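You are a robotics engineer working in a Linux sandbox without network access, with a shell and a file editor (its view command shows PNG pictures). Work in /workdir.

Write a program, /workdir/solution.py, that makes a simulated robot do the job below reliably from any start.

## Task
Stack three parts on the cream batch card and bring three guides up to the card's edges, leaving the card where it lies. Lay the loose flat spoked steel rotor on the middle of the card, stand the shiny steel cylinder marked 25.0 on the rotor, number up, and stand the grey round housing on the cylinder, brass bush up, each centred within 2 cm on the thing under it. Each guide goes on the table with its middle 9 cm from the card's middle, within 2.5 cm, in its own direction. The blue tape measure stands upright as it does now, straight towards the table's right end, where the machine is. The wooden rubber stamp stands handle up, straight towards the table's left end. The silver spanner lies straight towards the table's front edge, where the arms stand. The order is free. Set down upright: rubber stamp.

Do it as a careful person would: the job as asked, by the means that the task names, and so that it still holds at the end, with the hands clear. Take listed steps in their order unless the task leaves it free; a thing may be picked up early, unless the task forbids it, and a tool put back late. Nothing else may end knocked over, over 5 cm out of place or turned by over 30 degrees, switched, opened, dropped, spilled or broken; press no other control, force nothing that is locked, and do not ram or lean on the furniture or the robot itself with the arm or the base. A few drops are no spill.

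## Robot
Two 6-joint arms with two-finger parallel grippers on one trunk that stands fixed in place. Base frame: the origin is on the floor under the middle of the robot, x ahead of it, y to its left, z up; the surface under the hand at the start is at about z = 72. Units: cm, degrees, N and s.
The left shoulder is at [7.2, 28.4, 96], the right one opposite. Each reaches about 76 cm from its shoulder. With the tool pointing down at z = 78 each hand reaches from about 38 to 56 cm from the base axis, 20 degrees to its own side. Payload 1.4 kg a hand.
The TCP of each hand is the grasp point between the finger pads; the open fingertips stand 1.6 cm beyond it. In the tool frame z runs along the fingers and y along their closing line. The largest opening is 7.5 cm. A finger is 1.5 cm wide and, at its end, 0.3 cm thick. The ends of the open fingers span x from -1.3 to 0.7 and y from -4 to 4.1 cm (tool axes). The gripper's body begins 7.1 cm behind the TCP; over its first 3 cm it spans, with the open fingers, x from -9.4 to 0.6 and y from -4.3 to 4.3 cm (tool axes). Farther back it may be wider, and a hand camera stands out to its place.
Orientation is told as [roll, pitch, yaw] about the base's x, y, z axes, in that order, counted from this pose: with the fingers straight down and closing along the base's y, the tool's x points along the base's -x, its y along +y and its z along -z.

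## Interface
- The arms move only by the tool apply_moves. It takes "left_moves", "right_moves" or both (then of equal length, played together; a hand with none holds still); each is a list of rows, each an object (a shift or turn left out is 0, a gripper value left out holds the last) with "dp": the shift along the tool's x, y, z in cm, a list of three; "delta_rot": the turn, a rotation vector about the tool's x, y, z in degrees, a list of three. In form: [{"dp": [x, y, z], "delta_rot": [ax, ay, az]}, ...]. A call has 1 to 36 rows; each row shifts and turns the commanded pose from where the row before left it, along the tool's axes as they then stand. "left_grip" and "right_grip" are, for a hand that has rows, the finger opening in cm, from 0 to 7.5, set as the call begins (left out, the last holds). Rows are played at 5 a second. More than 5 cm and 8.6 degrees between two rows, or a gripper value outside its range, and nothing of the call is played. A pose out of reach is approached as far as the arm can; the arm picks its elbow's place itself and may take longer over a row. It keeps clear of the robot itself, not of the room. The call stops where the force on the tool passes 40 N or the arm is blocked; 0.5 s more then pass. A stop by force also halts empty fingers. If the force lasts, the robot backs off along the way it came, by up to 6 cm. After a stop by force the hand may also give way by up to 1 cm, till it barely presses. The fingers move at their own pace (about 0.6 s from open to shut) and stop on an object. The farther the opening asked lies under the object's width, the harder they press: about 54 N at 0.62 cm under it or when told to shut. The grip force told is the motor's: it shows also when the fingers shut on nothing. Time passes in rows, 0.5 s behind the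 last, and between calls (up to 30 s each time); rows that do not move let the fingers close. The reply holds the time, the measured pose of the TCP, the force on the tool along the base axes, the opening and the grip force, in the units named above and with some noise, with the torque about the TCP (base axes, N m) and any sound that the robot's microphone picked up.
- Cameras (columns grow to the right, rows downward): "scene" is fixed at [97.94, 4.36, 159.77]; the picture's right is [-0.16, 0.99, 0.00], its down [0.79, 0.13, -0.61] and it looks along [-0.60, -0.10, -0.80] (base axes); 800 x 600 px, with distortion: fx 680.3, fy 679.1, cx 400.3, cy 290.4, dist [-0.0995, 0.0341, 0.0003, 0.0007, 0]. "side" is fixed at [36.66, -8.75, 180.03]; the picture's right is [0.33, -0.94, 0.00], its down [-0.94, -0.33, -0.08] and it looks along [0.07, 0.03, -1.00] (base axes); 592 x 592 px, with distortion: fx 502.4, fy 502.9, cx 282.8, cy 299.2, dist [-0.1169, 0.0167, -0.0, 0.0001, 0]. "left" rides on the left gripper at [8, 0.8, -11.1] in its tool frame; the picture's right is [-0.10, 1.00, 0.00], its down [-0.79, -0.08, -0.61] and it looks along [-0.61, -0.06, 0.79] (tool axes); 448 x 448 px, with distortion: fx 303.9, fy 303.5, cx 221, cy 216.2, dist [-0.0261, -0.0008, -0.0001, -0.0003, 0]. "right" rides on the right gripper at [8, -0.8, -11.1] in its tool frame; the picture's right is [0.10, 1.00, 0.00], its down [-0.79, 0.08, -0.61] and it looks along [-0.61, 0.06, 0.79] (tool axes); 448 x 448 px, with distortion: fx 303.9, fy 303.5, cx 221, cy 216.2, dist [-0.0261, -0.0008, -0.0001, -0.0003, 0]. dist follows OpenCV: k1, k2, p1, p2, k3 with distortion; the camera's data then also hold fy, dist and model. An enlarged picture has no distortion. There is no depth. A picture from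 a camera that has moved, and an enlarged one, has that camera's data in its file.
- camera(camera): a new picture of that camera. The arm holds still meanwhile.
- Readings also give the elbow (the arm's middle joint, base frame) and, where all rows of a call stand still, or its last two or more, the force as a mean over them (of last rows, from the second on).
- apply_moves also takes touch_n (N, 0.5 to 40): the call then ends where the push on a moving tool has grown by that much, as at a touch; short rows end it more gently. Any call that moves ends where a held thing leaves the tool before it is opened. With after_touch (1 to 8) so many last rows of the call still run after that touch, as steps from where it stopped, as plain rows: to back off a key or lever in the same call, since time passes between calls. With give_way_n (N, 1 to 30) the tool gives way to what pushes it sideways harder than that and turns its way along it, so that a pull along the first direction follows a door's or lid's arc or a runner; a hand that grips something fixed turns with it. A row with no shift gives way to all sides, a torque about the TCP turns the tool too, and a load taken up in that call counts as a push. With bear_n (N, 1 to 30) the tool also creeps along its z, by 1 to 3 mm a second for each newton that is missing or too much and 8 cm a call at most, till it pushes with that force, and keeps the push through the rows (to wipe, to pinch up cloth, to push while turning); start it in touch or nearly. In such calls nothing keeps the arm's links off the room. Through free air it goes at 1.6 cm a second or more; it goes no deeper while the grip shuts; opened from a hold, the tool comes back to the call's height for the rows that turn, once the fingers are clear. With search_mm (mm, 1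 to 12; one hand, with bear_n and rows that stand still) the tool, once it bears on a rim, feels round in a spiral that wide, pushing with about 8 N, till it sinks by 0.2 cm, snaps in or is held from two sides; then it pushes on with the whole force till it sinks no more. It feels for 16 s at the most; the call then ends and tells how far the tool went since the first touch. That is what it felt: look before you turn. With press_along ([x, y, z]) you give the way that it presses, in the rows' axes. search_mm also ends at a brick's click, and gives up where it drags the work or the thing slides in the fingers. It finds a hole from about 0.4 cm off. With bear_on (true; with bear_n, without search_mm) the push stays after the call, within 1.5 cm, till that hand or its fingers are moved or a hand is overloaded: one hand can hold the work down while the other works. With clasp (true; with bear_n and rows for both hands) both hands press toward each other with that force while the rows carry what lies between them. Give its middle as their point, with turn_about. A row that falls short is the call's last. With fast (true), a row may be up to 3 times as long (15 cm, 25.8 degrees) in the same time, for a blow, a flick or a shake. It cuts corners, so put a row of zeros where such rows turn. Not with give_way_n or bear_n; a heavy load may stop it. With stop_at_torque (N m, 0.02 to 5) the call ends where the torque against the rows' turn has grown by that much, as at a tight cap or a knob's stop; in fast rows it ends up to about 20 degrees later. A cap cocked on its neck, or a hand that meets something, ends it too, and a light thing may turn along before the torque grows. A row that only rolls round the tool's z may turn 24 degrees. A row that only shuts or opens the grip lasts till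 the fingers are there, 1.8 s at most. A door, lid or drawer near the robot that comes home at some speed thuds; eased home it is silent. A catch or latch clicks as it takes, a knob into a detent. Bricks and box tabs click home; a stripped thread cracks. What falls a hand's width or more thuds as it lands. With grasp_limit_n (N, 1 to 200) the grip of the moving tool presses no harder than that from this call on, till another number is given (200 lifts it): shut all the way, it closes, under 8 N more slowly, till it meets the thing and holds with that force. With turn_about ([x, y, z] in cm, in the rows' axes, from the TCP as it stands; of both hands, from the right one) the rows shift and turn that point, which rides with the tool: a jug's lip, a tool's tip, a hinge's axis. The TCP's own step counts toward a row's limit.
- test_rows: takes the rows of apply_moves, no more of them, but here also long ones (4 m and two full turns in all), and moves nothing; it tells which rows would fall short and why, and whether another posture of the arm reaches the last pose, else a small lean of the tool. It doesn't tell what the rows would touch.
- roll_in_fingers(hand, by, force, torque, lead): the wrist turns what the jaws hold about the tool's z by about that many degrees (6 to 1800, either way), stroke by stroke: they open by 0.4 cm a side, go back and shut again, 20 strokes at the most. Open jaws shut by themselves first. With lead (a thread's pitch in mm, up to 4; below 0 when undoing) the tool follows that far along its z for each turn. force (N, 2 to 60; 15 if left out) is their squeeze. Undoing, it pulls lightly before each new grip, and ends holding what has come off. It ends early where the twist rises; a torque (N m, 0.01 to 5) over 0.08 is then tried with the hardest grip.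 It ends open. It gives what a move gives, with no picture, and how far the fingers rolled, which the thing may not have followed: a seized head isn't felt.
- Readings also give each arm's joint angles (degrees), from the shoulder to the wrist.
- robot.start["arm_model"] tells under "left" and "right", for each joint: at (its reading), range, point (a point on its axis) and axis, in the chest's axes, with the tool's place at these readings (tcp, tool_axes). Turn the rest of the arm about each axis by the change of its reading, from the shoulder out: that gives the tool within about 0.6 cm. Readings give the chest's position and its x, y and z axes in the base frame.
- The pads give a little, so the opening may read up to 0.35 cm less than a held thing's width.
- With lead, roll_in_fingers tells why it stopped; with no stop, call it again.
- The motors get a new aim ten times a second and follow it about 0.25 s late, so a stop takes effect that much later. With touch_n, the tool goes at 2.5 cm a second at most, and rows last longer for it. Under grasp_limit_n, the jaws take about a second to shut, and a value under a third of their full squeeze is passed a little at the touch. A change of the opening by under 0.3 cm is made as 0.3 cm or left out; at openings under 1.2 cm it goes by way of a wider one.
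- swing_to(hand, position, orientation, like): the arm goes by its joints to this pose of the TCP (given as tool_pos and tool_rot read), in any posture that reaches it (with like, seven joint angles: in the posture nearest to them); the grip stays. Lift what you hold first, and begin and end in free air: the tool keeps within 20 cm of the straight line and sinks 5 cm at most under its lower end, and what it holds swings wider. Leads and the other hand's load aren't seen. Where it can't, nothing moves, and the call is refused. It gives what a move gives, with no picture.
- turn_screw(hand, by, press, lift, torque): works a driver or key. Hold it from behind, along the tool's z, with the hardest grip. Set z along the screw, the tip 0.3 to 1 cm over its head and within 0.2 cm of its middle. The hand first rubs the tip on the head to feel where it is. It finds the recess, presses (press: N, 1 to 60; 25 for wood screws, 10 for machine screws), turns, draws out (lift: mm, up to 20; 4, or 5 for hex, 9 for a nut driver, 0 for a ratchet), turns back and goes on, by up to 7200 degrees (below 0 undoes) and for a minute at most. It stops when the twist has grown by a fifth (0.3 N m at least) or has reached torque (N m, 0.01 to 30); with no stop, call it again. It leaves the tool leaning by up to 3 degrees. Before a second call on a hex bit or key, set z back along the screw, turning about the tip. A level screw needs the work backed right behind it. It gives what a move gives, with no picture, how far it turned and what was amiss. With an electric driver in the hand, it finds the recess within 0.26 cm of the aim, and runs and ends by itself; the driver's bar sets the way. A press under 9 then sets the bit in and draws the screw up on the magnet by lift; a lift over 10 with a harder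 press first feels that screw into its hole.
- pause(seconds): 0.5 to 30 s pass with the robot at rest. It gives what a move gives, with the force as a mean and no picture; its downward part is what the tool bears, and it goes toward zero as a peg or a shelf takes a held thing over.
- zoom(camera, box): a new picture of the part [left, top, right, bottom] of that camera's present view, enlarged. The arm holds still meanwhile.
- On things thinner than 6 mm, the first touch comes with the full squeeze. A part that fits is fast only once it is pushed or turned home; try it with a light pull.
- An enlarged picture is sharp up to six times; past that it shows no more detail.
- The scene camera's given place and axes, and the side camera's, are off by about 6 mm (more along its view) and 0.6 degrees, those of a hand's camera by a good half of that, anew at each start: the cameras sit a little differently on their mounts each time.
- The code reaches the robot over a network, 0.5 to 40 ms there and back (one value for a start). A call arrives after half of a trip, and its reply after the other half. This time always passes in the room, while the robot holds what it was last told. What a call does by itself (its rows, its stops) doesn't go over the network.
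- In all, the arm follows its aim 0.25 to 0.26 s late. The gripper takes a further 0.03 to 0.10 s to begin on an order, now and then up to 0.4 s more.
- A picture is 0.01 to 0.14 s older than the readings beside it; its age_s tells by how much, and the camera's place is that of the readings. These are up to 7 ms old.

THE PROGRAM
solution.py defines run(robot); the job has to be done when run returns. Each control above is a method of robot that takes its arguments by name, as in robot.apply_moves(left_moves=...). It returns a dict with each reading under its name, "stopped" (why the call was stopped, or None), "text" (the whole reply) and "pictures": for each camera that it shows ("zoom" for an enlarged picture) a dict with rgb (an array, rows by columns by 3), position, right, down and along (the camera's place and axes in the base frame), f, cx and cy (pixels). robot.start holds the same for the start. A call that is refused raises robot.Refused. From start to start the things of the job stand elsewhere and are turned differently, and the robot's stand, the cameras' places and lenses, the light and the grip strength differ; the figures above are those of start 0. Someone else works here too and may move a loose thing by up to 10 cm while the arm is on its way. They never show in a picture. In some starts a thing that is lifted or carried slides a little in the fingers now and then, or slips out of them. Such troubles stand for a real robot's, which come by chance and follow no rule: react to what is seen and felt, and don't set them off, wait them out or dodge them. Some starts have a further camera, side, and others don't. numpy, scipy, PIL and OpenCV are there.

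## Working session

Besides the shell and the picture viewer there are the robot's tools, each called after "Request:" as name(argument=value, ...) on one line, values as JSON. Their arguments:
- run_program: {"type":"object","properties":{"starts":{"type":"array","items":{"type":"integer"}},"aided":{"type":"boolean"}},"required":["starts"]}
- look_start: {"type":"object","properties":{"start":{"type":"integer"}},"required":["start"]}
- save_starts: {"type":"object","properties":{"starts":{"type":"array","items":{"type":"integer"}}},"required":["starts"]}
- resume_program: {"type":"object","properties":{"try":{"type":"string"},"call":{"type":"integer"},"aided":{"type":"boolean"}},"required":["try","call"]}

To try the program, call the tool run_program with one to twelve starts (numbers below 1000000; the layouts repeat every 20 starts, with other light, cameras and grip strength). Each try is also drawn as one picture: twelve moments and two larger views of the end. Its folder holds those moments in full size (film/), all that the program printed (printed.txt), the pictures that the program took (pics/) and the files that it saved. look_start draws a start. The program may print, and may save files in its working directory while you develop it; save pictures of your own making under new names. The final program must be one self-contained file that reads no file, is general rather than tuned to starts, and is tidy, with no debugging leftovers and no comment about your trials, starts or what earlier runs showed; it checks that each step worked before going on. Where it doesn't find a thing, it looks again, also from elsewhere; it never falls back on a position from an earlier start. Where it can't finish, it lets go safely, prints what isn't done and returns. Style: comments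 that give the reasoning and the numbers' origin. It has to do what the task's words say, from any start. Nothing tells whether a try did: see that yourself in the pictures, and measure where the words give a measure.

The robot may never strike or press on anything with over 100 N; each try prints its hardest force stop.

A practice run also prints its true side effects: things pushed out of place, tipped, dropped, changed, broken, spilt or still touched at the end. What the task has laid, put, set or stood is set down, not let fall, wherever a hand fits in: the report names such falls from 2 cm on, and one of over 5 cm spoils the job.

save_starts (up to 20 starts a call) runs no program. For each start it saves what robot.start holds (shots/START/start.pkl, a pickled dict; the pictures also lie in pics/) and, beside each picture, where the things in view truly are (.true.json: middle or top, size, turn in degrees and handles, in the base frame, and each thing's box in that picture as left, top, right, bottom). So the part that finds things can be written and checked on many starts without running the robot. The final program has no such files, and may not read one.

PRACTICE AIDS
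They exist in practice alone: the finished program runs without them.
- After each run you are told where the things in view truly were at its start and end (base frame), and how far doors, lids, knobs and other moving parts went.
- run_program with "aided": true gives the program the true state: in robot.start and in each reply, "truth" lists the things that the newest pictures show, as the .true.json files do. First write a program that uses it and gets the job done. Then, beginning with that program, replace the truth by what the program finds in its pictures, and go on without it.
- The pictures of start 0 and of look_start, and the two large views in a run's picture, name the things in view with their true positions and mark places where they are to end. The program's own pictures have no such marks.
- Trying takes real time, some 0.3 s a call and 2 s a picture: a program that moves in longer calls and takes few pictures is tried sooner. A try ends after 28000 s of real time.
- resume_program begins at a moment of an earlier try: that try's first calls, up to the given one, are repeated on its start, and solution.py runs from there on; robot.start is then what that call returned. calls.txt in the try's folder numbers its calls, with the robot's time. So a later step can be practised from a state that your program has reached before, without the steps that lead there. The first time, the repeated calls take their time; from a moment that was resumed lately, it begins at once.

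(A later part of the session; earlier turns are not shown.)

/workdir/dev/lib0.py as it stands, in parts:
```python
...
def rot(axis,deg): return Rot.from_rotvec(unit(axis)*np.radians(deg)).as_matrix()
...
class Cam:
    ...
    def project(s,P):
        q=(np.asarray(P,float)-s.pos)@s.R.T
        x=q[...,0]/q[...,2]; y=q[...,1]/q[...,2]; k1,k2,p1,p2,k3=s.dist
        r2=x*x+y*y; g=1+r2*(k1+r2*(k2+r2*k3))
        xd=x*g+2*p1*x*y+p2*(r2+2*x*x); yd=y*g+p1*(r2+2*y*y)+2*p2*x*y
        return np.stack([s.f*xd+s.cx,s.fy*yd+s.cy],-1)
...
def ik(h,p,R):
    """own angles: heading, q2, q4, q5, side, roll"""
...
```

Request:
run_program(starts=[1,2,5,12], aided=true)

```text
start 1: the program ran to its end; ended at 106 s after 116 calls; force stops 0; side effects: none; picture: runs/004_start1/film.png
truly, at the start (base frame, cm): rotor middle [41.2, -19.3, 72.6], turned 119.0 degrees; batch card middle [55.6, -5.7, 72.0], turned -90.0 degrees; setting master middle [45.7, 2.0, 73.2], turned 9.0 degrees; tall housing middle [55.0, -37.0, 73.5], turned -90.0 degrees; tape measure middle [44.0, -33.2, 75.3], turned 0.0 degrees; stores table top [47.0, 0.0, 72.0], turned -90.0 degrees; rubber stamp middle [38.3, 26.1, 75.9], turned 0.0 degrees; spanner middle [28.7, -6.5, 72.4], turned -90.0 degrees; parts scale tare button middle [34.4, 35.5, 73.9], slid to -0.0 (shut 0.0, open 0.2); machine cleaner bottle middle [61.0, 23.0, 83.2], turned -150.0 degrees; machine cleaner bottle trigger middle [63.7, 24.5, 90.0], turned to -0.0 degrees (shut 0.0, open 20.0); brass bush middle [55.0, -37.0, 74.3], turned -90.0 degrees
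truly, at the end (base frame, cm): rotor middle [41.2, -19.3, 72.6], turned 119.0 degrees; batch card middle [55.6, -5.7, 72.0], turned -90.0 degrees; setting master middle [45.7, 2.0, 73.2], turned 9.0 degrees; tall housing middle [55.0, -37.0, 73.5], turned -90.0 degrees; tape measure middle [44.0, -33.2, 75.3], turned 0.0 degrees; stores table top [47.0, 0.0, 72.0], turned -90.0 degrees; rubber stamp middle [38.3, 26.1, 75.9], turned 0.0 degrees; spanner middle [28.7, -6.5, 72.4], turned -90.0 degrees; machine cleaner bottle middle [61.0, 23.0, 83.2], turned -150.0 degrees; machine cleaner bottle trigger middle [63.7, 24.5, 90.0], turned to -0.0 degrees (shut 0.0, open 20.0); parts scale tare button middle [34.4, 35.5, 73.9], slid to -0.0 (shut 0.0, open 0.2); brass bush middle [55.0, -37.0, 74.3], turned -90.0 degrees; rotor middle [86.8, 2.0, 73.0], turned -90.0 degrees; rotor middle [86.8, -4.0, 73.0], turned -65.0 degrees; parts scale middle [43.0, 41.0, 72.9], turned -90.0 degrees; rotor middle [86.8, -10.0, 73.0], turned -40.0 degrees
truly, parts that move: parts scale tare button slides from 0 (shut) to 2 (open) mm: -0 at the start, -0 to -0 on the way, -0 at the end; machine cleaner bottle trigger turns from 0 (shut) to 20 (open) degrees: -0 at the start, -0 to -0 on the way, -0 at the end
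3   0.79] [-1.7 -0.6 -0.3] q [43.7, 53.9, 0.0, 60.8, 38.5, 102.2, -52.8] F [-2.4, 2.8, 1.4]
left cmd [46.73 -0.66 86.48] lag [-0.01 -0.19 -0.33] [-0.   0.1 -0.7] q [37.0, 50.4, 0.0, 59.1, 51.5, 89.2, -1.9] F [8.2, -8.3, 0.2]
left cmd [46.73 -0.66 86.48] lag [-0.   -0.18 -0.35] [ 0.   0.2 -0.7] q [37.0, 50.4, 0.0, 59.1, 51.5, 89.3, -2.0] F [4.7, -3.9, -0.1]
left cmd [44.44  1.67 86.95] lag [-0.2  -0.24 -0.28] [-0.2  0.3 -0.8] q [36.7, 44.0, 0.0, 68.8, 51.0, 91.2, 5.5] F [7.6, -8.1, 0.2]
left cmd [44.44  1.67 86.95] lag [-0.22 -0.19 -0.37] [-0.1  0.5 -0.8] q [36.6, 44.1, 0.0, 69.0, 50.9, 91.2, 5.5] F [4.6, -3.4, -0.3]
left cmd [42.32 -1.95 85.39] lag [ 0.02 -0.09 -0.37] [ 0.   0.4 -0.5] q [43.3, 31.8, 0.0, 98.3, 15.9, 99.2, 13.5] F [4.8, -5.1, -0.4]
left cmd [42.32 -1.95 85.39] lag [-0.   -0.11 -0.4 ] [ 0.1  0.5 -0.5] q [43.3, 31.8, 0.0, 98.3, 15.9, 99.1, 13.5] F [4.2, -3.1, -0.9]
left cmd [43.48 -2.32 87.59] lag [-0.03 -0.16  0.55] [-0.7 -1.  -0.6] q [38.5, 42.1, 0.0, 69.7, 50.2, 94.6, 51.3] F [-0.1, 1.0, 0.4]
left cmd [43.48 -2.32 87.59] lag [-0.02 -0.16  0.54] [-0.7 -1.  -0.6] q [38.5, 42.1, 0.0, 69.7, 50.2, 94.7, 51.3] F [-3.7, 3.1, -0.4]
left cmd [46.18 -8.41 85.02] lag [ 0.18 -0.06  0.67] [-0.9 -0.8 -0.3] q [40.4, 52.6, 0.0, 58.6, 50.7, 94.2, 91.6] F [-9.6, 8.8, -0.1]
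left cmd [46.18 -8.41 85.02] lag [ 0.19 -0.06  0.69] [-0.9 -0.8 -0.3] q [40.4, 52.6, 0.0, 58.6, 50.7, 94.2, 91.6] F [-5.7, 5.2, -0.6]
left cmd [51.87  1.75 85.49] lag [-0.15 -0.17 -0.54] [-0.   0.7 -0.1] q [38.6, 42.7, 0.0, 82.9, 25.3, 97.4, -72.1] F [0.9, -1.9, -0.8]
left cmd [51.87  1.75 85.49] lag [-0.16 -0.17 -0.54] [-0.   0.7  0. ] q [38.6, 42.7, 0.0, 82.9, 25.3, 97.4, -72.0] F [3.4, -4.2, -1.0]
left cmd [44.93  1.78 83.93] lag [-0.1  -0.2  -0.43] [ 0.2  0.1 -0.4] q [36.2, 32.9, 0.0, 99.9, 13.4, 90.0, -0.2] F [4.3, -3.1, -1.1]
left cmd [44.93  1.78 83.93] lag [-0.1  -0.19 -0.41] [ 0.3  0.1 -0.3] q [36.2, 32.9, 0.0, 99.9, 13.4, 90.0, -0.2] F [3.9, -3.5, -1.0]
left cmd [45.37 -1.62 85.87] lag [ 0.11 -0.13  0.64] [-1.2 -0.6 -0.4] q [39.6, 44.7, 0.0, 69.2, 44.0, 97.7, 20.8] F [-6.1, 5.3, -0.5]
left cmd [45.37 -1.62 85.87] lag [ 0.11 -0.14  0.65] [-1.3 -0.5 -0.4] q [39.6, 44.7, 0.0, 69.2, 44.0, 97.6, 20.8] F [-4.3, 3.9, -1.1]
left cmd [48.78  1.34 85.19] lag [ 0.02 -0.21  0.56] [-1.  -0.6  0.2] q [33.8, 56.0, 0.0, 49.4, 58.3, 90.3, 3.1] F [-10.0, 6.1, -2.1]
left cmd [48.78  1.34 85.19] lag [ 0.09 -0.22  0.62] [-1.  -0.5  0. ] q [33.8, 56.4, 0.0, 48.6, 58.9, 90.3, 2.9] F [-3.4, 2.2, -1.0]

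start 2: the program ran to its end; ended at 105 s after 116 calls; force stops 0; side effects: none; picture: runs/004_start2/film.png
truly, at the start (base frame, cm): rotor middle [50.6, -15.8, 72.6], turned 112.0 degrees; batch card middle [52.4, -1.0, 72.0], turned -90.0 degrees; setting master middle [41.5, 10.5, 73.2], turned -76.0 degrees; tall housing middle [60.0, -30.1, 73.5], turned -90.0 degrees; tape measure middle [46.4, -28.5, 75.3], turned 0.0 degrees; stores table top [52.0, 5.0, 72.0], turned -90.0 degrees; rubber stamp middle [61.7, 22.1, 75.9], turned 0.0 degrees; spanner middle [36.9, -14.6, 72.4], turned -90.0 degrees; brass bush middle [60.0, -30.1, 74.3], turned -90.0 degrees; parts scale tare button middle [39.4, 42.4, 73.9], slid to -0.0 (shut 0.0, open 0.2); machine cleaner bottle middle [66.0, 29.9, 83.2], turned -150.0 degrees; machine cleaner bottle trigger middle [68.7, 31.4, 90.0], turned to -0.0 degrees (shut 0.0, open 20.0)
truly, at the end (base frame, cm): rotor middle [50.6, -15.8, 72.6], turned 112.0 degrees; batch card middle [52.4, -1.0, 72.0], turned -90.0 degrees; setting master middle [41.5, 10.5, 73.2], turned -76.0 degrees; tall housing middle [60.0, -30.1, 73.5], turned -90.0 degrees; tape measure middle [46.4, -28.5, 75.3], turned 0.0 degrees; stores table top [52.0, 5.0, 72.0], turned -90.0 degrees; rubber stamp middle [61.7, 22.1, 75.9], turned 0.0 degrees; spanner middle [36.9, -14.6, 72.4], turned -90.0 degrees; brass bush middle [60.0, -30.1, 74.3], turned -90.0 degrees; machine cleaner bottle middle [66.0, 29.9, 83.2], turned -150.0 degrees; machine cleaner bottle trigger middle [68.7, 31.4, 90.0], turned to -0.0 degrees (shut 0.0, open 20.0); parts scale tare button middle [39.4, 42.4, 73.9], slid to -0.0 (shut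 0.0, open 0.2)
truly, parts that move: parts scale tare button slides from 0 (shut) to 2 (open) mm: -0 at the start, -0 to -0 on the way, -0 at the end; machine cleaner bottle trigger turns from 0 (shut) to 20 (open) degrees: -0 at the start, -0 to -0 on the way, -0 at the end
.16  0.65] [-0.7 -0.8 -0.3] q [34.9, 60.6, 0.0, 43.1, 65.0, 87.6, -12.4] F [-6.2, 3.8, -0.7]
left cmd [45.61 -0.09 85.07] lag [-0.17 -0.11 -0.51] [-0.2  0.5 -0.9] q [30.0, 38.7, 0.0, 88.4, 28.1, 80.4, 57.7] F [7.6, -4.2, -1.7]
left cmd [45.61 -0.09 85.07] lag [-0.16 -0.06 -0.55] [-0.2  0.5 -0.7] q [30.0, 38.7, 0.0, 88.4, 28.1, 80.4, 57.8] F [4.2, -3.0, -0.7]
left cmd [48.03  0.56 83.82] lag [ 0.22 -0.18  0.61] [-1.3 -0.6  0.3] q [38.8, 59.3, 0.0, 46.6, 61.3, 93.9, -30.5] F [4.1, -2.6, 0.8]
left cmd [48.03  0.56 83.82] lag [ 0.2  -0.18  0.58] [-1.3 -0.6  0.3] q [38.8, 59.4, 0.0, 46.6, 61.4, 93.9, -30.5] F [0.3, -0.7, 0.8]
left cmd [46.93 -0.8  83.92] lag [-0.22 -0.21 -0.41] [ 0.   0.5 -0.7] q [36.9, 61.9, 0.0, 43.1, 63.9, 94.6, 22.9] F [6.8, -4.9, 0.2]
left cmd [46.93 -0.8  83.92] lag [-0.23 -0.2  -0.42] [ 0.   0.6 -0.7] q [36.9, 61.9, 0.0, 43.1, 63.9, 94.6, 22.9] F [4.6, -5.0, 1.4]
left cmd [46.37  1.3  83.38] lag [-0.09 -0.2  -0.65] [-0.1  0.8 -0.1] q [35.3, 55.1, 0.0, 57.6, 55.3, 94.6, 22.4] F [9.4, -6.4, -0.4]
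left cmd [46.37  1.3  83.38] lag [-0.09 -0.17 -0.68] [-0.1  0.9 -0.1] q [35.3, 55.1, 0.0, 57.6, 55.4, 94.6, 22.4] F [5.5, -5.2, -1.0]
left cmd [36.35  1.86 84.76] lag [-0.03 -0.05 -0.35] [-0.5  0.6 -0.1] q [46.2, 19.9, 0.0, 117.5, 10.2, 103.7, 21.7] F [3.3, -3.9, -2.2]
left cmd [36.35  1.86 84.76] lag [-0.04 -0.04 -0.37] [-0.5  0.6 -0.1] q [46.1, 19.9, 0.0, 117.5, 10.3, 103.6, 21.6] F [3.5, -3.1, -1.2]
left cmd [47.29 -5.1  85.4 ] lag [-0.21 -0.26  0.56] [-0.3 -1.  -0.7] q [36.2, 53.8, 0.0, 54.9, 58.7, 90.5, 95.0] F [-7.2, 4.7, -0.8]
left cmd [47.29 -5.1  85.4 ] lag [-0.2  -0.26  0.57] [-0.3 -1.  -0.7] q [36.2, 53.8, 0.0, 54.9, 58.7, 90.5, 94.9] F [-6.0, 4.5, -0.1]
left cmd [45.82 -5.61 85.54] lag [ 0.04 -0.16  0.64] [-1.1 -0.2  0.2] q [38.8, 61.9, 0.0, 37.7, 70.2, 94.3, 72.6] F [-7.9, 6.9, -2.0]
left cmd [45.82 -5.61 85.54] lag [ 0.04 -0.18  0.65] [-1.1 -0.2  0.2] q [38.8, 61.8, 0.0, 37.7, 70.2, 94.3, 72.6] F [-6.2, 4.5, -0.3]
left cmd [45.93  0.6  90.96] lag [-0.15 -0.12 -0.66] [-0.   0.3  0.2] q [33.6, 53.2, 0.0, 44.4, 70.1, 87.9, 26.6] F [10.1, -7.6, 1.5]
left cmd [45.93  0.6  90.96] lag [-0.15 -0.11 -0.68] [0.  0.4 0.2] q [33.6, 53.2, 0.0, 44.4, 70.1, 88.0, 26.7] F [6.4, -3.9, 1.5]
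left cmd [47.24 -0.34 84.82] lag [-0.01  0.23  0.73] [-0.8 -0.2  0.4] q [35.9, 59.6, 0.0, 42.8, 64.7, 89.6, 0.9] F [-5.5, 3.9, -0.4]
left cmd [47.24 -0.34 84.82] lag [-0.    0.19  0.74] [-0.9 -0.3  0.4] q [35.9, 59.6, 0.0, 42.8, 64.6, 89.6, 0.9] F [-1.7, 2.6, 1.0]

start 5: the program ran to its end; ended at 97 s after 116 calls; force stops 0; side effects: none; picture: runs/004_start5/film.png
truly, at the start (base frame, cm): rotor middle [36.0, -15.2, 72.6], turned -38.0 degrees; batch card middle [58.2, -10.7, 72.0], turned -90.0 degrees; setting master middle [41.8, 2.5, 73.2], turned 74.0 degrees; tall housing middle [55.1, -25.0, 73.5], turned -90.0 degrees; tape measure middle [41.0, -39.3, 75.3], turned 0.0 degrees; stores table top [52.0, 0.0, 72.0], turned -90.0 degrees; rubber stamp middle [52.2, 13.6, 75.9], turned 0.0 degrees; spanner middle [33.8, 8.2, 72.4], turned -90.0 degrees; brass bush middle [55.1, -25.0, 74.3], turned -90.0 degrees; machine cleaner bottle middle [61.1, 35.0, 83.2], turned -150.0 degrees; machine cleaner bottle trigger middle [63.8, 36.6, 90.0], turned to -0.0 degrees (shut 0.0, open 20.0); parts scale tare button middle [34.5, 47.5, 73.9], slid to -0.0 (shut 0.0, open 0.2)
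truly, at the end (base frame, cm): rotor middle [36.0, -15.2, 72.6], turned -38.0 degrees; batch card middle [58.2, -10.7, 72.0], turned -90.0 degrees; setting master middle [41.8, 2.5, 73.2], turned 74.0 degrees; tall housing middle [55.1, -25.0, 73.5], turned -90.0 degrees; tape measure middle [41.0, -39.3, 75.3], turned 0.0 degrees; stores table top [52.0, 0.0, 72.0], turned -90.0 degrees; rubber stamp middle [52.2, 13.6, 75.9], turned 0.0 degrees; spanner middle [33.8, 8.2, 72.4], turned -90.0 degrees; brass bush middle [55.1, -25.0, 74.3], turned -90.0 degrees
truly, parts that move: machine cleaner bottle trigger turns from 0 (shut) to 20 (open) degrees: -0 at the start, -0 to -0 on the way, -0 at the end; parts scale tare button slides from 0 (shut) to 2 (open) mm: -0 at the start, -0 to -0 on the way, -0 at the end
-0.6 ] [ 0.3  0.6 -0.3] q [38.3, 37.8, 0.0, 97.5, 5.4, 94.8, 6.0] F [3.7, -3.5, -0.7]
left cmd [50.21 -3.47 87.76] lag [ 0.   -0.09  0.52] [ 0.  -0.7 -0.1] q [37.2, 58.6, 0.0, 40.2, 57.0, 89.2, -3.0] F [-12.8, 8.9, -2.7]
left cmd [50.21 -3.47 87.76] lag [ 0.03 -0.08  0.48] [ 0.  -0.7 -0. ] q [37.2, 58.7, 0.0, 39.9, 57.2, 89.2, -3.0] F [-6.6, 5.1, -1.0]
left cmd [46.98 -2.21 86.66] lag [ 0.14 -0.02  0.51] [-0.6 -0.7 -0.4] q [38.1, 60.6, 0.0, 37.4, 66.6, 90.9, 3.5] F [-8.0, 6.4, -1.3]
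left cmd [46.98 -2.21 86.66] lag [ 0.14 -0.02  0.52] [-0.6 -0.7 -0.5] q [38.1, 60.6, 0.0, 37.4, 66.6, 90.9, 3.5] F [-6.2, 5.6, -1.2]
left cmd [49.98 -4.85 82.53] lag [ 0.03  0.11 -0.63] [ 0.7  0.4 -0.8] q [39.1, 57.5, 0.0, 57.5, 38.0, 95.2, 9.7] F [-0.7, 0.5, -1.4]
left cmd [49.98 -4.85 82.53] lag [ 0.02  0.09 -0.6 ] [ 0.7  0.4 -0.8] q [39.1, 57.5, 0.0, 57.5, 38.0, 95.1, 9.7] F [3.1, -2.7, -1.5]
left cmd [51.25 -1.58 83.68] lag [-0.25  0.01 -0.94] [0.9 0.4 0. ] q [34.3, 56.7, 0.0, 56.4, 42.6, 83.5, -14.8] F [-3.9, 2.8, -2.4]
left cmd [51.25 -1.58 83.68] lag [-0.23  0.02 -0.92] [0.9 0.3 0.1] q [34.3, 56.7, 0.0, 56.4, 42.6, 83.5, -14.8] F [0.5, -0.8, -2.5]
left cmd [49.38  1.24 83.65] lag [ 0.12 -0.22 -0.43] [ 0.7 -0.1 -0.7] q [32.5, 42.5, 0.0, 83.6, 21.9, 83.4, -11.4] F [9.3, -4.2, -1.2]
left cmd [49.38  1.24 83.65] lag [ 0.03 -0.06 -0.59] [ 0.8  0.1 -0.7] q [32.4, 42.5, 0.0, 83.8, 21.9, 83.4, -11.4] F [3.8, -3.4, -0.6]
left cmd [43.24 -3.64 83.43] lag [ 0.06  0.29 -0.34] [ 0.5  0.1 -1. ] q [43.7, 37.1, 0.0, 94.2, 15.1, 99.1, 12.7] F [7.0, -5.8, -1.9]
left cmd [43.24 -3.64 83.43] lag [ 0.02  0.26 -0.36] [ 0.5  0.1 -1.1] q [43.8, 37.1, 0.0, 94.2, 15.1, 99.1, 12.6] F [3.8, -3.4, -1.6]
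left cmd [49.4  -8.8  84.06] lag [-0.08 -0.05  0.54] [-0.3 -0.5 -0.7] q [43.8, 61.7, 0.0, 43.9, 46.3, 102.3, 22.0] F [-10.3, 10.7, -0.9]
left cmd [49.4  -8.8  84.06] lag [-0.06 -0.09  0.58] [-0.3 -0.5 -0.7] q [43.8, 61.8, 0.0, 43.7, 46.4, 102.3, 22.0] F [-5.0, 6.0, 0.0]
left cmd [43.49 -4.79 82.81] lag [ 0.25 -0.06 -0.31] [ 0.2  0.  -0.5] q [47.0, 39.2, 0.0, 94.1, 11.0, 109.3, 24.4] F [5.4, -5.6, -1.1]
left cmd [43.49 -4.79 82.81] lag [ 0.23 -0.06 -0.35] [ 0.2  0.  -0.6] q [47.0, 39.2, 0.0, 94.1, 11.0, 109.3, 24.4] F [4.0, -3.9, -0.3]
left cmd [46.56 -8.97 85.14] lag [ 0.08 -0.18  0.34] [ 0.2 -1.2 -0.9] q [44.8, 46.7, 0.0, 72.3, 28.2, 104.6, 51.3] F [-7.7, 8.4, -1.0]
left cmd [46.56 -8.97 85.14] lag [ 0.11 -0.18  0.37] [ 0.1 -1.3 -0.7] q [44.8, 46.7, 0.0, 72.3, 28.2, 104.6, 51.5] F [-3.9, 4.0, -0.7]

start 12: the program ran to its end; ended at 98 s after 116 calls; force stops 0; side effects: none; picture: runs/004_start12/film.png
truly, at the start (base frame, cm): rotor middle [48.7, -18.2, 72.6], turned 144.0 degrees; batch card middle [55.1, -4.6, 72.0], turned -90.0 degrees; setting master middle [43.8, -9.5, 73.2], turned -32.0 degrees; tall housing middle [55.0, -35.8, 73.5], turned -90.0 degrees; tape measure middle [42.8, -36.5, 75.3], turned 0.0 degrees; stores table top [47.0, 0.0, 72.0], turned -90.0 degrees; rubber stamp middle [52.3, 14.0, 75.9], turned 0.0 degrees; spanner middle [36.1, -12.1, 72.4], turned -90.0 degrees; brass bush middle [55.0, -35.8, 74.3], turned -90.0 degrees; parts scale tare button middle [34.4, 36.7, 73.9], slid to -0.0 (shut 0.0, open 0.2); machine cleaner bottle middle [61.0, 24.2, 83.2], turned -150.0 degrees; machine cleaner bottle trigger middle [63.7, 25.7, 90.0], turned to -0.0 degrees (shut 0.0, open 20.0)
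truly, at the end (base frame, cm): rotor middle [48.7, -18.2, 72.6], turned 144.0 degrees; batch card middle [55.1, -4.6, 72.0], turned -90.0 degrees; setting master middle [43.8, -9.5, 73.2], turned -32.0 degrees; tall housing middle [55.0, -35.8, 73.5], turned -90.0 degrees; tape measure middle [42.8, -36.5, 75.3], turned 0.0 degrees; stores table top [47.0, 0.0, 72.0], turned -90.0 degrees; rubber stamp middle [52.3, 14.0, 75.9], turned 0.0 degrees; spanner middle [36.1, -12.1, 72.4], turned -90.0 degrees; machine cleaner bottle middle [61.0, 24.2, 83.2], turned -150.0 degrees; machine cleaner bottle trigger middle [63.7, 25.7, 90.0], turned to -0.0 degrees (shut 0.0, open 20.0); brass bush middle [55.0, -35.8, 74.3], turned -90.0 degrees; parts scale tare button middle [34.4, 36.7, 73.9], slid to -0.0 (shut 0.0, open 0.2); rotor middle [86.8, 2.0, 73.0], turned -90.0 degrees; rotor middle [86.8, -4.0, 73.0], turned -65.0 degrees; rotor middle [86.8, -10.0, 73.0], turned -40.0 degrees; bin middle [90.0, -4.0, 80.0], turned -90.0 degrees
truly, parts that move: parts scale tare button slides from 0 (shut) to 2 (open) mm: -0 at the start, -0 to -0 on the way, -0 at the end; machine cleaner bottle trigger turns from 0 (shut) to 20 (open) degrees: -0 at the start, -0 to -0 on the way, -0 at the end
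31] lag [-0.04 -0.26 -0.16] [-0.8  0.5 -0.1] q [37.9, 47.9, 0.0, 66.9, 42.8, 93.2, -63.3] F [0.5, -1.2, 0.1]
left cmd [45.43  0.35 84.03] lag [-0.05 -0.17 -0.15] [-0.4  0.3 -0.6] q [38.5, 48.4, 0.0, 67.8, 46.5, 96.0, 7.6] F [3.1, -2.8, -0.4]
left cmd [45.43  0.35 84.03] lag [-0.03 -0.15 -0.17] [-0.4  0.3 -0.6] q [38.5, 48.4, 0.0, 67.8, 46.5, 96.0, 7.6] F [1.2, 0.3, 0.1]
left cmd [45.63 -0.6  85.41] lag [-0.29 -0.31 -0.63] [-0.   0.9 -0.2] q [37.9, 44.9, 0.0, 72.7, 40.5, 88.7, -1.6] F [6.5, -5.3, -0.9]
left cmd [45.63 -0.6  85.41] lag [-0.27 -0.28 -0.65] [-0.   0.9 -0.2] q [37.8, 44.9, 0.0, 72.7, 40.5, 88.8, -1.6] F [4.7, -3.7, -0.7]
left cmd [47.54  0.47 82.84] lag [-0.17 -0.37  0.3 ] [-1.  -0.2 -0.8] q [35.5, 66.6, 0.0, 34.6, 69.3, 89.9, 3.8] F [-10.1, 6.9, -1.1]
left cmd [47.54  0.47 82.84] lag [-0.15 -0.36  0.31] [-1.  -0.2 -0.8] q [35.5, 66.6, 0.0, 34.6, 69.3, 89.9, 3.8] F [-6.8, 4.3, 0.0]
left cmd [42.67  1.62 86.85] lag [ 0.1  -0.03 -0.35] [-0.3  0.8 -0.2] q [38.4, 28.2, 0.0, 98.9, 21.4, 93.8, 7.4] F [6.4, -4.7, -0.5]
left cmd [42.67  1.62 86.85] lag [ 0.09 -0.02 -0.37] [-0.3  0.9 -0.3] q [38.4, 28.2, 0.0, 98.9, 21.4, 93.7, 7.4] F [3.3, -2.2, 0.7]
left cmd [45.59  1.84 84.33] lag [-0.26 -0.38  0.17] [-0.5  0.1 -0. ] q [34.9, 31.9, 0.0, 99.7, 12.9, 85.6, -5.5] F [-0.6, -1.3, 0.9]
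left cmd [45.59  1.84 84.33] lag [-0.27 -0.39  0.16] [-0.5  0.1 -0.1] q [34.9, 31.9, 0.0, 99.7, 12.9, 85.6, -5.4] F [-2.3, -0.1, 1.7]
left cmd [45.17  0.34 87.09] lag [-0.01 -0.2   0.52] [-1.4 -0.4 -0.4] q [36.0, 58.6, 0.0, 40.1, 72.9, 92.5, 24.9] F [2.1, -0.2, 0.7]
left cmd [45.17  0.34 87.09] lag [-0.   -0.18  0.5 ] [-1.4 -0.4 -0.4] q [36.0, 58.6, 0.0, 40.1, 72.9, 92.5, 24.9] F [-3.5, 4.3, -0.6]
left cmd [46.94 -0.37 87.97] lag [-0.05  0.13 -0.78] [0.3 0.7 0.4] q [36.4, 58.3, 0.0, 41.5, 67.0, 91.1, 5.5] F [7.8, -5.9, 0.4]
left cmd [46.94 -0.37 87.97] lag [-0.05  0.14 -0.79] [0.3 0.7 0.4] q [36.4, 58.3, 0.0, 41.5, 67.0, 91.2, 5.5] F [6.3, -5.5, -0.3]
left cmd [47.7   0.13 84.22] lag [-0.39 -0.07 -0.87] [ 0.3  0.9 -0.1] q [35.8, 54.0, 0.0, 58.7, 50.5, 88.6, -3.7] F [-1.2, 1.4, -1.1]
left cmd [47.7   0.13 84.22] lag [-0.38 -0.07 -0.84] [ 0.3  0.9 -0.1] q [35.8, 53.9, 0.0, 58.7, 50.5, 88.6, -3.6] F [3.4, -2.4, -1.3]
left cmd [49.26  1.79 87.29] lag [-0.25 -0.12 -0.72] [-0.1  0.3 -0.7] q [30.4, 53.7, 0.0, 52.3, 56.5, 82.5, 6.8] F [-2.5, 1.8, -2.7]
left cmd [49.26  1.79 87.29] lag [-0.23 -0.11 -0.71] [-0.   0.3 -0.7] q [30.4, 53.7, 0.0, 52.3, 56.5, 82.5, 6.8] F [-2.2, 1.0, -1.6]
```

```bash
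cd /workdir; sed -i "s/^        print(s.h,'cmd'.*$//" dev/lib0.py; cat > dev/cal.py <<'E'
import sys; sys.path.insert(0,'dev')
from lib0 import *
from scipy.optimize import least_squares
from scipy.ndimage import map_coordinates
import copy
def moved(c,x):
    d=copy.copy(c); d.pos=c.pos+x[:3]; d.R=c.R@Rot.from_rotvec(np.radians(x[3:])).as_matrix().T; return d
def fitcard(c,ctr):
    im=cv2.GaussianBlur(c.rgb.astype(np.float32),(0,0),0.8)
    yl=np.log(im[...,0]+im[...,1]+10)-np.log(2*im[...,2]+10); g=im.mean(2)
    base=np.median(yl[g>np.percentile(g,60)])
    m=((yl-base>0.07)&(yl-base<0.5)&(g>80)).astype(np.uint8); m=cv2.morphologyEx(m,cv2.MORPH_CLOSE,np.ones((5,5))); m=cv2.morphologyEx(m,cv2.MORPH_OPEN,np.ones((3,3)))
    cs,_=cv2.findContours(m,cv2.RETR_EXTERNAL,cv2.CHAIN_APPROX_NONE)
    if not cs: return None
    k=max(cs,key=cv2.contourArea); hull=cv2.convexHull(k)
    ap=cv2.approxPolyDP(hull,0.02*cv2.arcLength(hull,True),True)[:,0].astype(float)
    if len(ap)!=4: return None
    C=ctr+np.array([[-3.8,-6.35,0],[-3.8,6.35,0],[3.8,6.35,0],[3.8,-6.35,0]])
    uv=c.project(C); best=min(([np.roll(a,i,0) for a in (ap,ap[::-1]) for i in range(4)]),key=lambda a:np.abs(a-a.mean(0)-uv+uv.mean(0)).sum())
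    x=least_squares(lambda x:np.r_[(moved(c,x).project(C)-best).ravel(),x[:3]*1,x[3:]*.2],np.zeros(6)).x
    t=np.linspace(.05,.95,30)[:,None]
    P=np.vstack([C[i]+t*(C[(i+1)%4]-C[i]) for i in range(4)]); D=np.repeat([C[(i+1)%4]-C[i] for i in range(4)],30,0)
    for rng in (5,3,2):
        d=moved(c,x); uv=d.project(P); tn=d.project(P+.01*D)-uv; n=np.c_[tn[:,1],-tn[:,0]]; n/=np.linalg.norm(n,axis=1)[:,None]
        n*=np.sign(((uv-uv.mean(0))*n).sum(1))[:,None]
        s=np.arange(-rng,rng+.01,.25); q=uv[:,None]+s[:,None]*n[:,None]
        pr=map_coordinates(im[...,0],[q[...,1],q[...,0]],order=3,mode='nearest'); gr=-np.gradient(pr,axis=1); i=gr.argmax(1); e=uv+s[i][:,None]*n
        w=(gr.max(1)>0.5)&(pr.min(1)>55)
        f=lambda x:np.r_[(((moved(c,x).project(P)-e)*n).sum(1))[w],x[:3]*.2,x[3:]*.03]
        r=least_squares(f,x,loss='cauchy',f_scale=.4); x=r.x
    res=np.abs(f(x)[:-6]); 
    if (res<.6).sum()<95: return None
    cov=np.linalg.inv(r.jac.T@r.jac)*.3**2
    return x,np.sqrt(np.diag(cov)),P[w],e[w],n[w]
if __name__=='__main__':
  ALL={}
  for s in (1,2,5,12):
    D=pickle.load(open(f'runs/004_start{s}/cal.pkl','rb')); ctr=np.array(D['T']['batch card']['centre']); ALL[s]=[]
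    for o in D['out']:
        c=Cam(o['pic']); r=fitcard(c,ctr)
        if r is None: continue
        x,sd=r[:2]; dR=Rot.from_rotvec(np.radians(x[3:])).as_matrix()
        tcp=c.pos+x[:3]+dR@(o['p']-c.pos); q=ik(o['h'],o['p'],o['R']); Rz=rot([0,0,1],-q[0])
        ALL[s].append(dict(o,x=x,sd=sd,q6=q,P=r[2],e=r[3],n=r[4],pic={k:v for k,v in o['pic'].items() if k!='rgb'}))
        if s in(1,2): print(s,o['h'][0],q.round(0),'tcp',(Rz@(tcp-o['p'])).round(2),'rot',(Rz@x[3:]).round(1),'sd',sd[[0,3]].round(2))
    print(s,len(ALL[s]))
  pickle.dump(ALL,open('dev/calfit.pkl','wb'))
E
python3 dev/cal.py
```

```text
1 r [ 24.  46.  68.  54.   4. -18.] tcp [-0.93  0.    0.38] rot [ 1.1  0.7 -0.8] sd [0.05 0.14]
1 r [28. 57. 51. 63.  0. 52.] tcp [-0.37  0.14  0.42] rot [ 1.   0.2 -1. ] sd [0.04 0.19]
1 r [ 37.  30.  99.  27. -15.  32.] tcp [-0.82  0.33 -0.06] rot [ 1.2  0.2 -0.5] sd [0.03 0.13]
1 r [ 20.  34.  94.  32.   8. -32.] tcp [-1.05 -0.23  0.21] rot [ 1.3  0.8 -0.4] sd [0.04 0.11]
1 r [32. 41. 72. 49. -7. 35.] tcp [-0.7   0.28  0.18] rot [ 1.1  0.2 -0.7] sd [0.04 0.18]
1 r [ 23.  18. 124.  -1.   7.  -7.] tcp [-1.19  0.04 -0.06] rot [ 1.3  0.7 -0. ] sd [0.06 0.1 ]
1 r [ 28.  27. 102.  27.  -6.  16.] tcp [-0.89  0.19  0.11] rot [ 1.3  0.2 -0.6] sd [0.04 0.13]
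1 r [28. 52. 53. 60. -0.  1.] tcp [-0.89 -0.01  0.24] rot [ 1.1  0.5 -0.9] sd [0.04 0.17]
1 r [28. 35. 85. 49. -2. 11.] tcp [-0.81  0.31  0.27] rot [ 1.2  0.4 -0.7] sd [0.05 0.17]
1 r [ 28.  32.  91.  31.  -0. -78.] tcp [-0.83 -0.62  0.  ] rot [ 1.4  1.4 -0.3] sd [0.11 0.13]
1 r [ 26.  44.  64.  57.   4. -14.] tcp [-0.96  0.06  0.32] rot [ 1.1  0.7 -0.6] sd [0.06 0.16]
1 r [ 21.  30. 102.  20.   4.  -7.] tcp [-1.07  0.12  0.1 ] rot [ 1.3  0.7 -0.2] sd [0.04 0.11]
1 r [ 26.  18. 121.  10.   2.  -3.] tcp [-1.15  0.03  0.06] rot [ 1.3  0.6 -0.4] sd [0.06 0.12]
1 r [ 22.  42.  76.  52.   5. -26.] tcp [-0.94 -0.08  0.4 ] rot [ 1.2  0.7 -0.7] sd [0.05 0.14]
1 r [ 24.  27. 100.  28.   1.  -0.] tcp [-1.02  0.03  0.11] rot [ 1.3  0.5 -0.6] sd [0.04 0.13]
1 r [31. 35. 85. 42. -9. 27.] tcp [-0.78  0.29  0.13] rot [ 1.2  0.1 -0.8] sd [0.04 0.17]
1 r [25. 61. 37. 76.  2. 18.] tcp [-0.59  0.35  0.45] rot [ 0.9  0.3 -1. ] sd [0.06 0.22]
1 r [ 13.  22. 114.  12.  16. -72.] tcp [-0.89 -0.66 -0.01] rot [ 1.3  1.3 -0.2] sd [0.07 0.08]
1 r [ 19.  43.  68.  55.   6. -22.] tcp [-0.96 -0.29  0.29] rot [ 1.4  0.7 -0.9] sd [0.06 0.13]
1 r [31. 30. 90. 43. -7. 22.] tcp [-0.86  0.3   0.12] rot [ 1.2  0.2 -0.7] sd [0.04 0.17]
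1 r [28. 40. 87. 26. -3.  5.] tcp [-1.    0.23  0.05] rot [ 1.2  0.6 -0.4] sd [0.02 0.11]
1 r [ 32.  21. 113.  12.  -5.   7.] tcp [-1.09  0.17 -0.13] rot [ 1.2  0.5 -0.1] sd [0.04 0.12]
1 r [28. 57. 52. 56. -1.  2.] tcp [-0.87  0.14  0.24] rot [ 1.2  0.7 -0.6] sd [0.03 0.15]
1 r [ 35.  19. 122.   9. -11.  19.] tcp [-0.97  0.26 -0.09] rot [ 1.3  0.3 -0.2] sd [0.05 0.11]
1 r [27. 34. 97. 21. -0.  1.] tcp [-1.03  0.2   0.09] rot [ 1.2  0.6 -0.3] sd [0.03 0.11]
1 r [32. 56. 42. 77. -0. 77.] tcp [-0.05  0.15  0.42] rot [ 0.6  0.1 -1.1] sd [0.07 0.21]
1 l [-45.  39.  75.  41.  15.  56.] tcp [-0.05  1.44 -1.44] rot [ 0.3  4.2 -0.7] sd [0.1  0.17]
1 l [-42.  28. 112.  -1.   8.  -9.] tcp [-0.13  1.45 -1.76] rot [ 0.9  4.2 -0.8] sd [0.06 0.09]
1 l [-44.  54.  61.  39.  12.  53.] tcp [-0.08  1.54 -1.6 ] rot [ 0.3  4.1 -0.7] sd [0.07 0.12]
1 l [-37.  51.  59.  52.  -1.   2.] tcp [-0.25  1.24 -1.31] rot [ 0.7  4.1 -0.7] sd [0.04 0.13]
1 l [-37.  44.  69.  51.   1.  -5.] tcp [-0.32  1.24 -1.25] rot [ 0.5  3.9 -0.8] sd [0.05 0.14]
1 l [-43.  32.  98.  16.   9. -13.] tcp [-0.28  1.71 -1.69] rot [ 0.8  4.3 -0.7] sd [0.05 0.11]
1 l [-39.  42.  70.  50.   5. -51.] tcp [-0.54  1.42 -1.39] rot [ 0.8  4.2 -0.7] sd [0.04 0.18]
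1 l [-40.  53.  59.  51.   4. -92.] tcp [-0.8   1.67 -1.74] rot [ 0.7  4.4 -0.5] sd [0.04 0.16]
1 l [-39.  43.  83.  25.   7.  72.] tcp [ 0.08  0.97 -1.73] rot [ 0.2  4.1 -1.1] sd [0.07 0.09]
1 l [-36.  33. 100.  13.   0.   0.] tcp [-0.12  1.25 -1.52] rot [ 0.9  4.1 -0.7] sd [0.05 0.09]
1 l [-40.  45.  69.  44.   8. -21.] tcp [-0.35  1.67 -1.32] rot [ 0.7  4.2 -0.5] sd [0.04 0.13]
1 l [-34.  56.  48.  59.   0.  -3.] tcp [-0.29  1.33 -1.15] rot [ 0.7  3.9 -0.6] sd [0.05 0.13]
1 38
2 r [ 36.  39.  76.  48.  -7. -24.] tcp [-0.08 -0.1  -0.12] rot [-0.3 -0.1 -0.1] sd [0.06 0.15]
2 r [31. 44. 74. 43. -1. 94.] tcp [-0.11 -0.21 -0.11] rot [-1.2  0.1 -0.2] sd [0.07 0.21]
2 r [ 27.  23. 113.  21.   4.  -9.] tcp [-0.13  0.03  0.03] rot [-0.5 -0.2  0.2] sd [0.06 0.11]
2 r [30. 50. 56. 70.  1. -9.] tcp [-0.13 -0.09  0.05] rot [-0.6 -0.4 -0.1] sd [0.07 0.18]
2 r [26. 31. 88. 44.  8. 52.] tcp [ 0.02 -0.05 -0.13] rot [-0.7 -0.1  0.2] sd [0.05 0.2 ]
2 r [34. 33. 81. 48. -7. 46.] tcp [-0.05 -0.09 -0.04] rot [-0.7 -0.2 -0.1] sd [0.04 0.17]
2 r [36. 33. 96. 31. -3. 31.] tcp [-0.16 -0.18 -0.06] rot [-0.9 -0.1 -0.2] sd [0.04 0.16]
2 r [ 34.  22. 116.   8.   0.  -1.] tcp [-0.04 -0.03 -0.12] rot [-0.4  0.   0.2] sd [0.04 0.1 ]
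2 r [ 32.  44.  66.  62.   2. -12.] tcp [-0.17 -0.07  0.05] rot [-0.7 -0.4 -0.2] sd [0.06 0.17]
2 r [ 31.  22. 112.  21.   4. -64.] tcp [-0.3  -0.03  0.1 ] rot [-0.4  0.1  0.2] sd [0.06 0.1 ]
2 r [38. 38. 73. 56. -5. 21.] tcp [-0.1  -0.04 -0.02] rot [-0.9 -0.1 -0.2] sd [0.05 0.18]
2 r [ 25.  15. 122.   9.   5.  -8.] tcp [-0.29  0.03  0.14] rot [-0.6 -0.  -0. ] sd [0.06 0.1 ]
2 r [35. 27. 95. 35. -6. 72.] tcp [-0.04 -0.18 -0.08] rot [-0.8  0.1 -0.2] sd [0.04 0.17]
2 r [31. 44. 62. 61.  0. -1.] tcp [-0.17  0.15 -0.01] rot [-0.6 -0.4  0.1] sd [0.06 0.18]
2 r [ 31.  27. 103.  30.  -0.  -1.] tcp [ 0.02  0.02 -0.06] rot [-0.5 -0.1  0.1] sd [0.05 0.12]
2 r [ 38.  69.  31.  75.  -1. -71.] tcp [-0.07 -0.25 -0.01] rot [-0.2  0.4 -0.1] sd [0.13 0.13]
2 r [ 29.  46.  69.  53.   3. -16.] tcp [-0.11  0.03 -0.21] rot [-0.4 -0.5  0.3] sd [0.06 0.14]
2 r [30. 37. 86. 32.  3. -7.] tcp [-0.19 -0.2  -0.09] rot [-0.4 -0.2 -0.1] sd [0.03 0.12]
2 r [35. 47. 72. 50. -5. 23.] tcp [-0.09 -0.02 -0.01] rot [-0.7 -0.3  0.1] sd [0.03 0.14]
2 r [33. 43. 78. 39. -4.  9.] tcp [-0.1   0.01 -0.12] rot [-0.4 -0.1  0.2] sd [0.03 0.13]
2 r [ 18.  13. 132.  -5.  19. -21.] tcp [-0.35 -0.1   0.18] rot [-0.5 -0.  -0. ] sd [0.07 0.09]
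2 r [ 24.  27.  99.  28.  11. -90.] tcp [-0.21 -0.29  0.08] rot [-0.1  0.2 -0.1] sd [0.1  0.09]
2 r [ 31.  34.  80.  50.   5. -19.] tcp [-0.15 -0.15  0.05] rot [-0.5 -0.2 -0.1] sd [0.06 0.15]
2 l [-40.  36.  87.  30.  11. -22.] tcp [ 0.02  0.43 -0.18] rot [ 0.4 -0.   0.3] sd [0.03 0.12]
2 l [-38.  43.  74.  49.   3. -12.] tcp [ 0.14  0.18 -0.22] rot [0.5 0.  0.3] sd [0.04 0.16]
2 l [-35.  61.  43.  65.  -2.  12.] tcp [ 0.26  0.09 -0.21] rot [0.3 0.1 0.2] sd [0.05 0.14]
2 l [-30.  39.  88.  28. -10. -58.] tcp [-0.14  0.37 -0.42] rot [0.6 0.  0.2] sd [0.03 0.16]
2 l [-39.  59.  47.  61.   4.  30.] tcp [ 0.25  0.2  -0.23] rot [0.2 0.2 0.5] sd [0.06 0.15]
2 l [-37.  62.  43.  64.   5. -23.] tcp [ 0.08  0.24 -0.35] rot [0.3 0.  0.2] sd [0.03 0.16]
2 l [-35.  55.  58.  55.   5. -22.] tcp [ 0.09  0.24 -0.31] rot [0.4 0.  0.2] sd [0.03 0.16]
2 l [-46.  20. 118.  10.  14. -22.] tcp [-0.04  0.47 -0.19] rot [0.3 0.  0.3] sd [0.04 0.11]
2 l [-36.  54.  55.  59.   0. -95.] tcp [-0.29  0.26 -0.41] rot [0.9 0.1 0.3] sd [0.06 0.18]
2 l [-39.  62.  37.  70.   4. -73.] tcp [-0.22  0.63 -0.33] rot [ 0.4 -0.1  0.4] sd [0.05 0.18]
2 l [-34.  53.  44.  70.  -2. -27.] tcp [ 0.04  0.24 -0.39] rot [ 0.5 -0.2  0.3] sd [0.06 0.22]
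2 l [-36.  60.  43.  65.  -0.  -1.] tcp [ 0.18  0.4  -0.23] rot [0.3 0.  0.5] sd [0.04 0.16]
2 35
5 37
12 36
```

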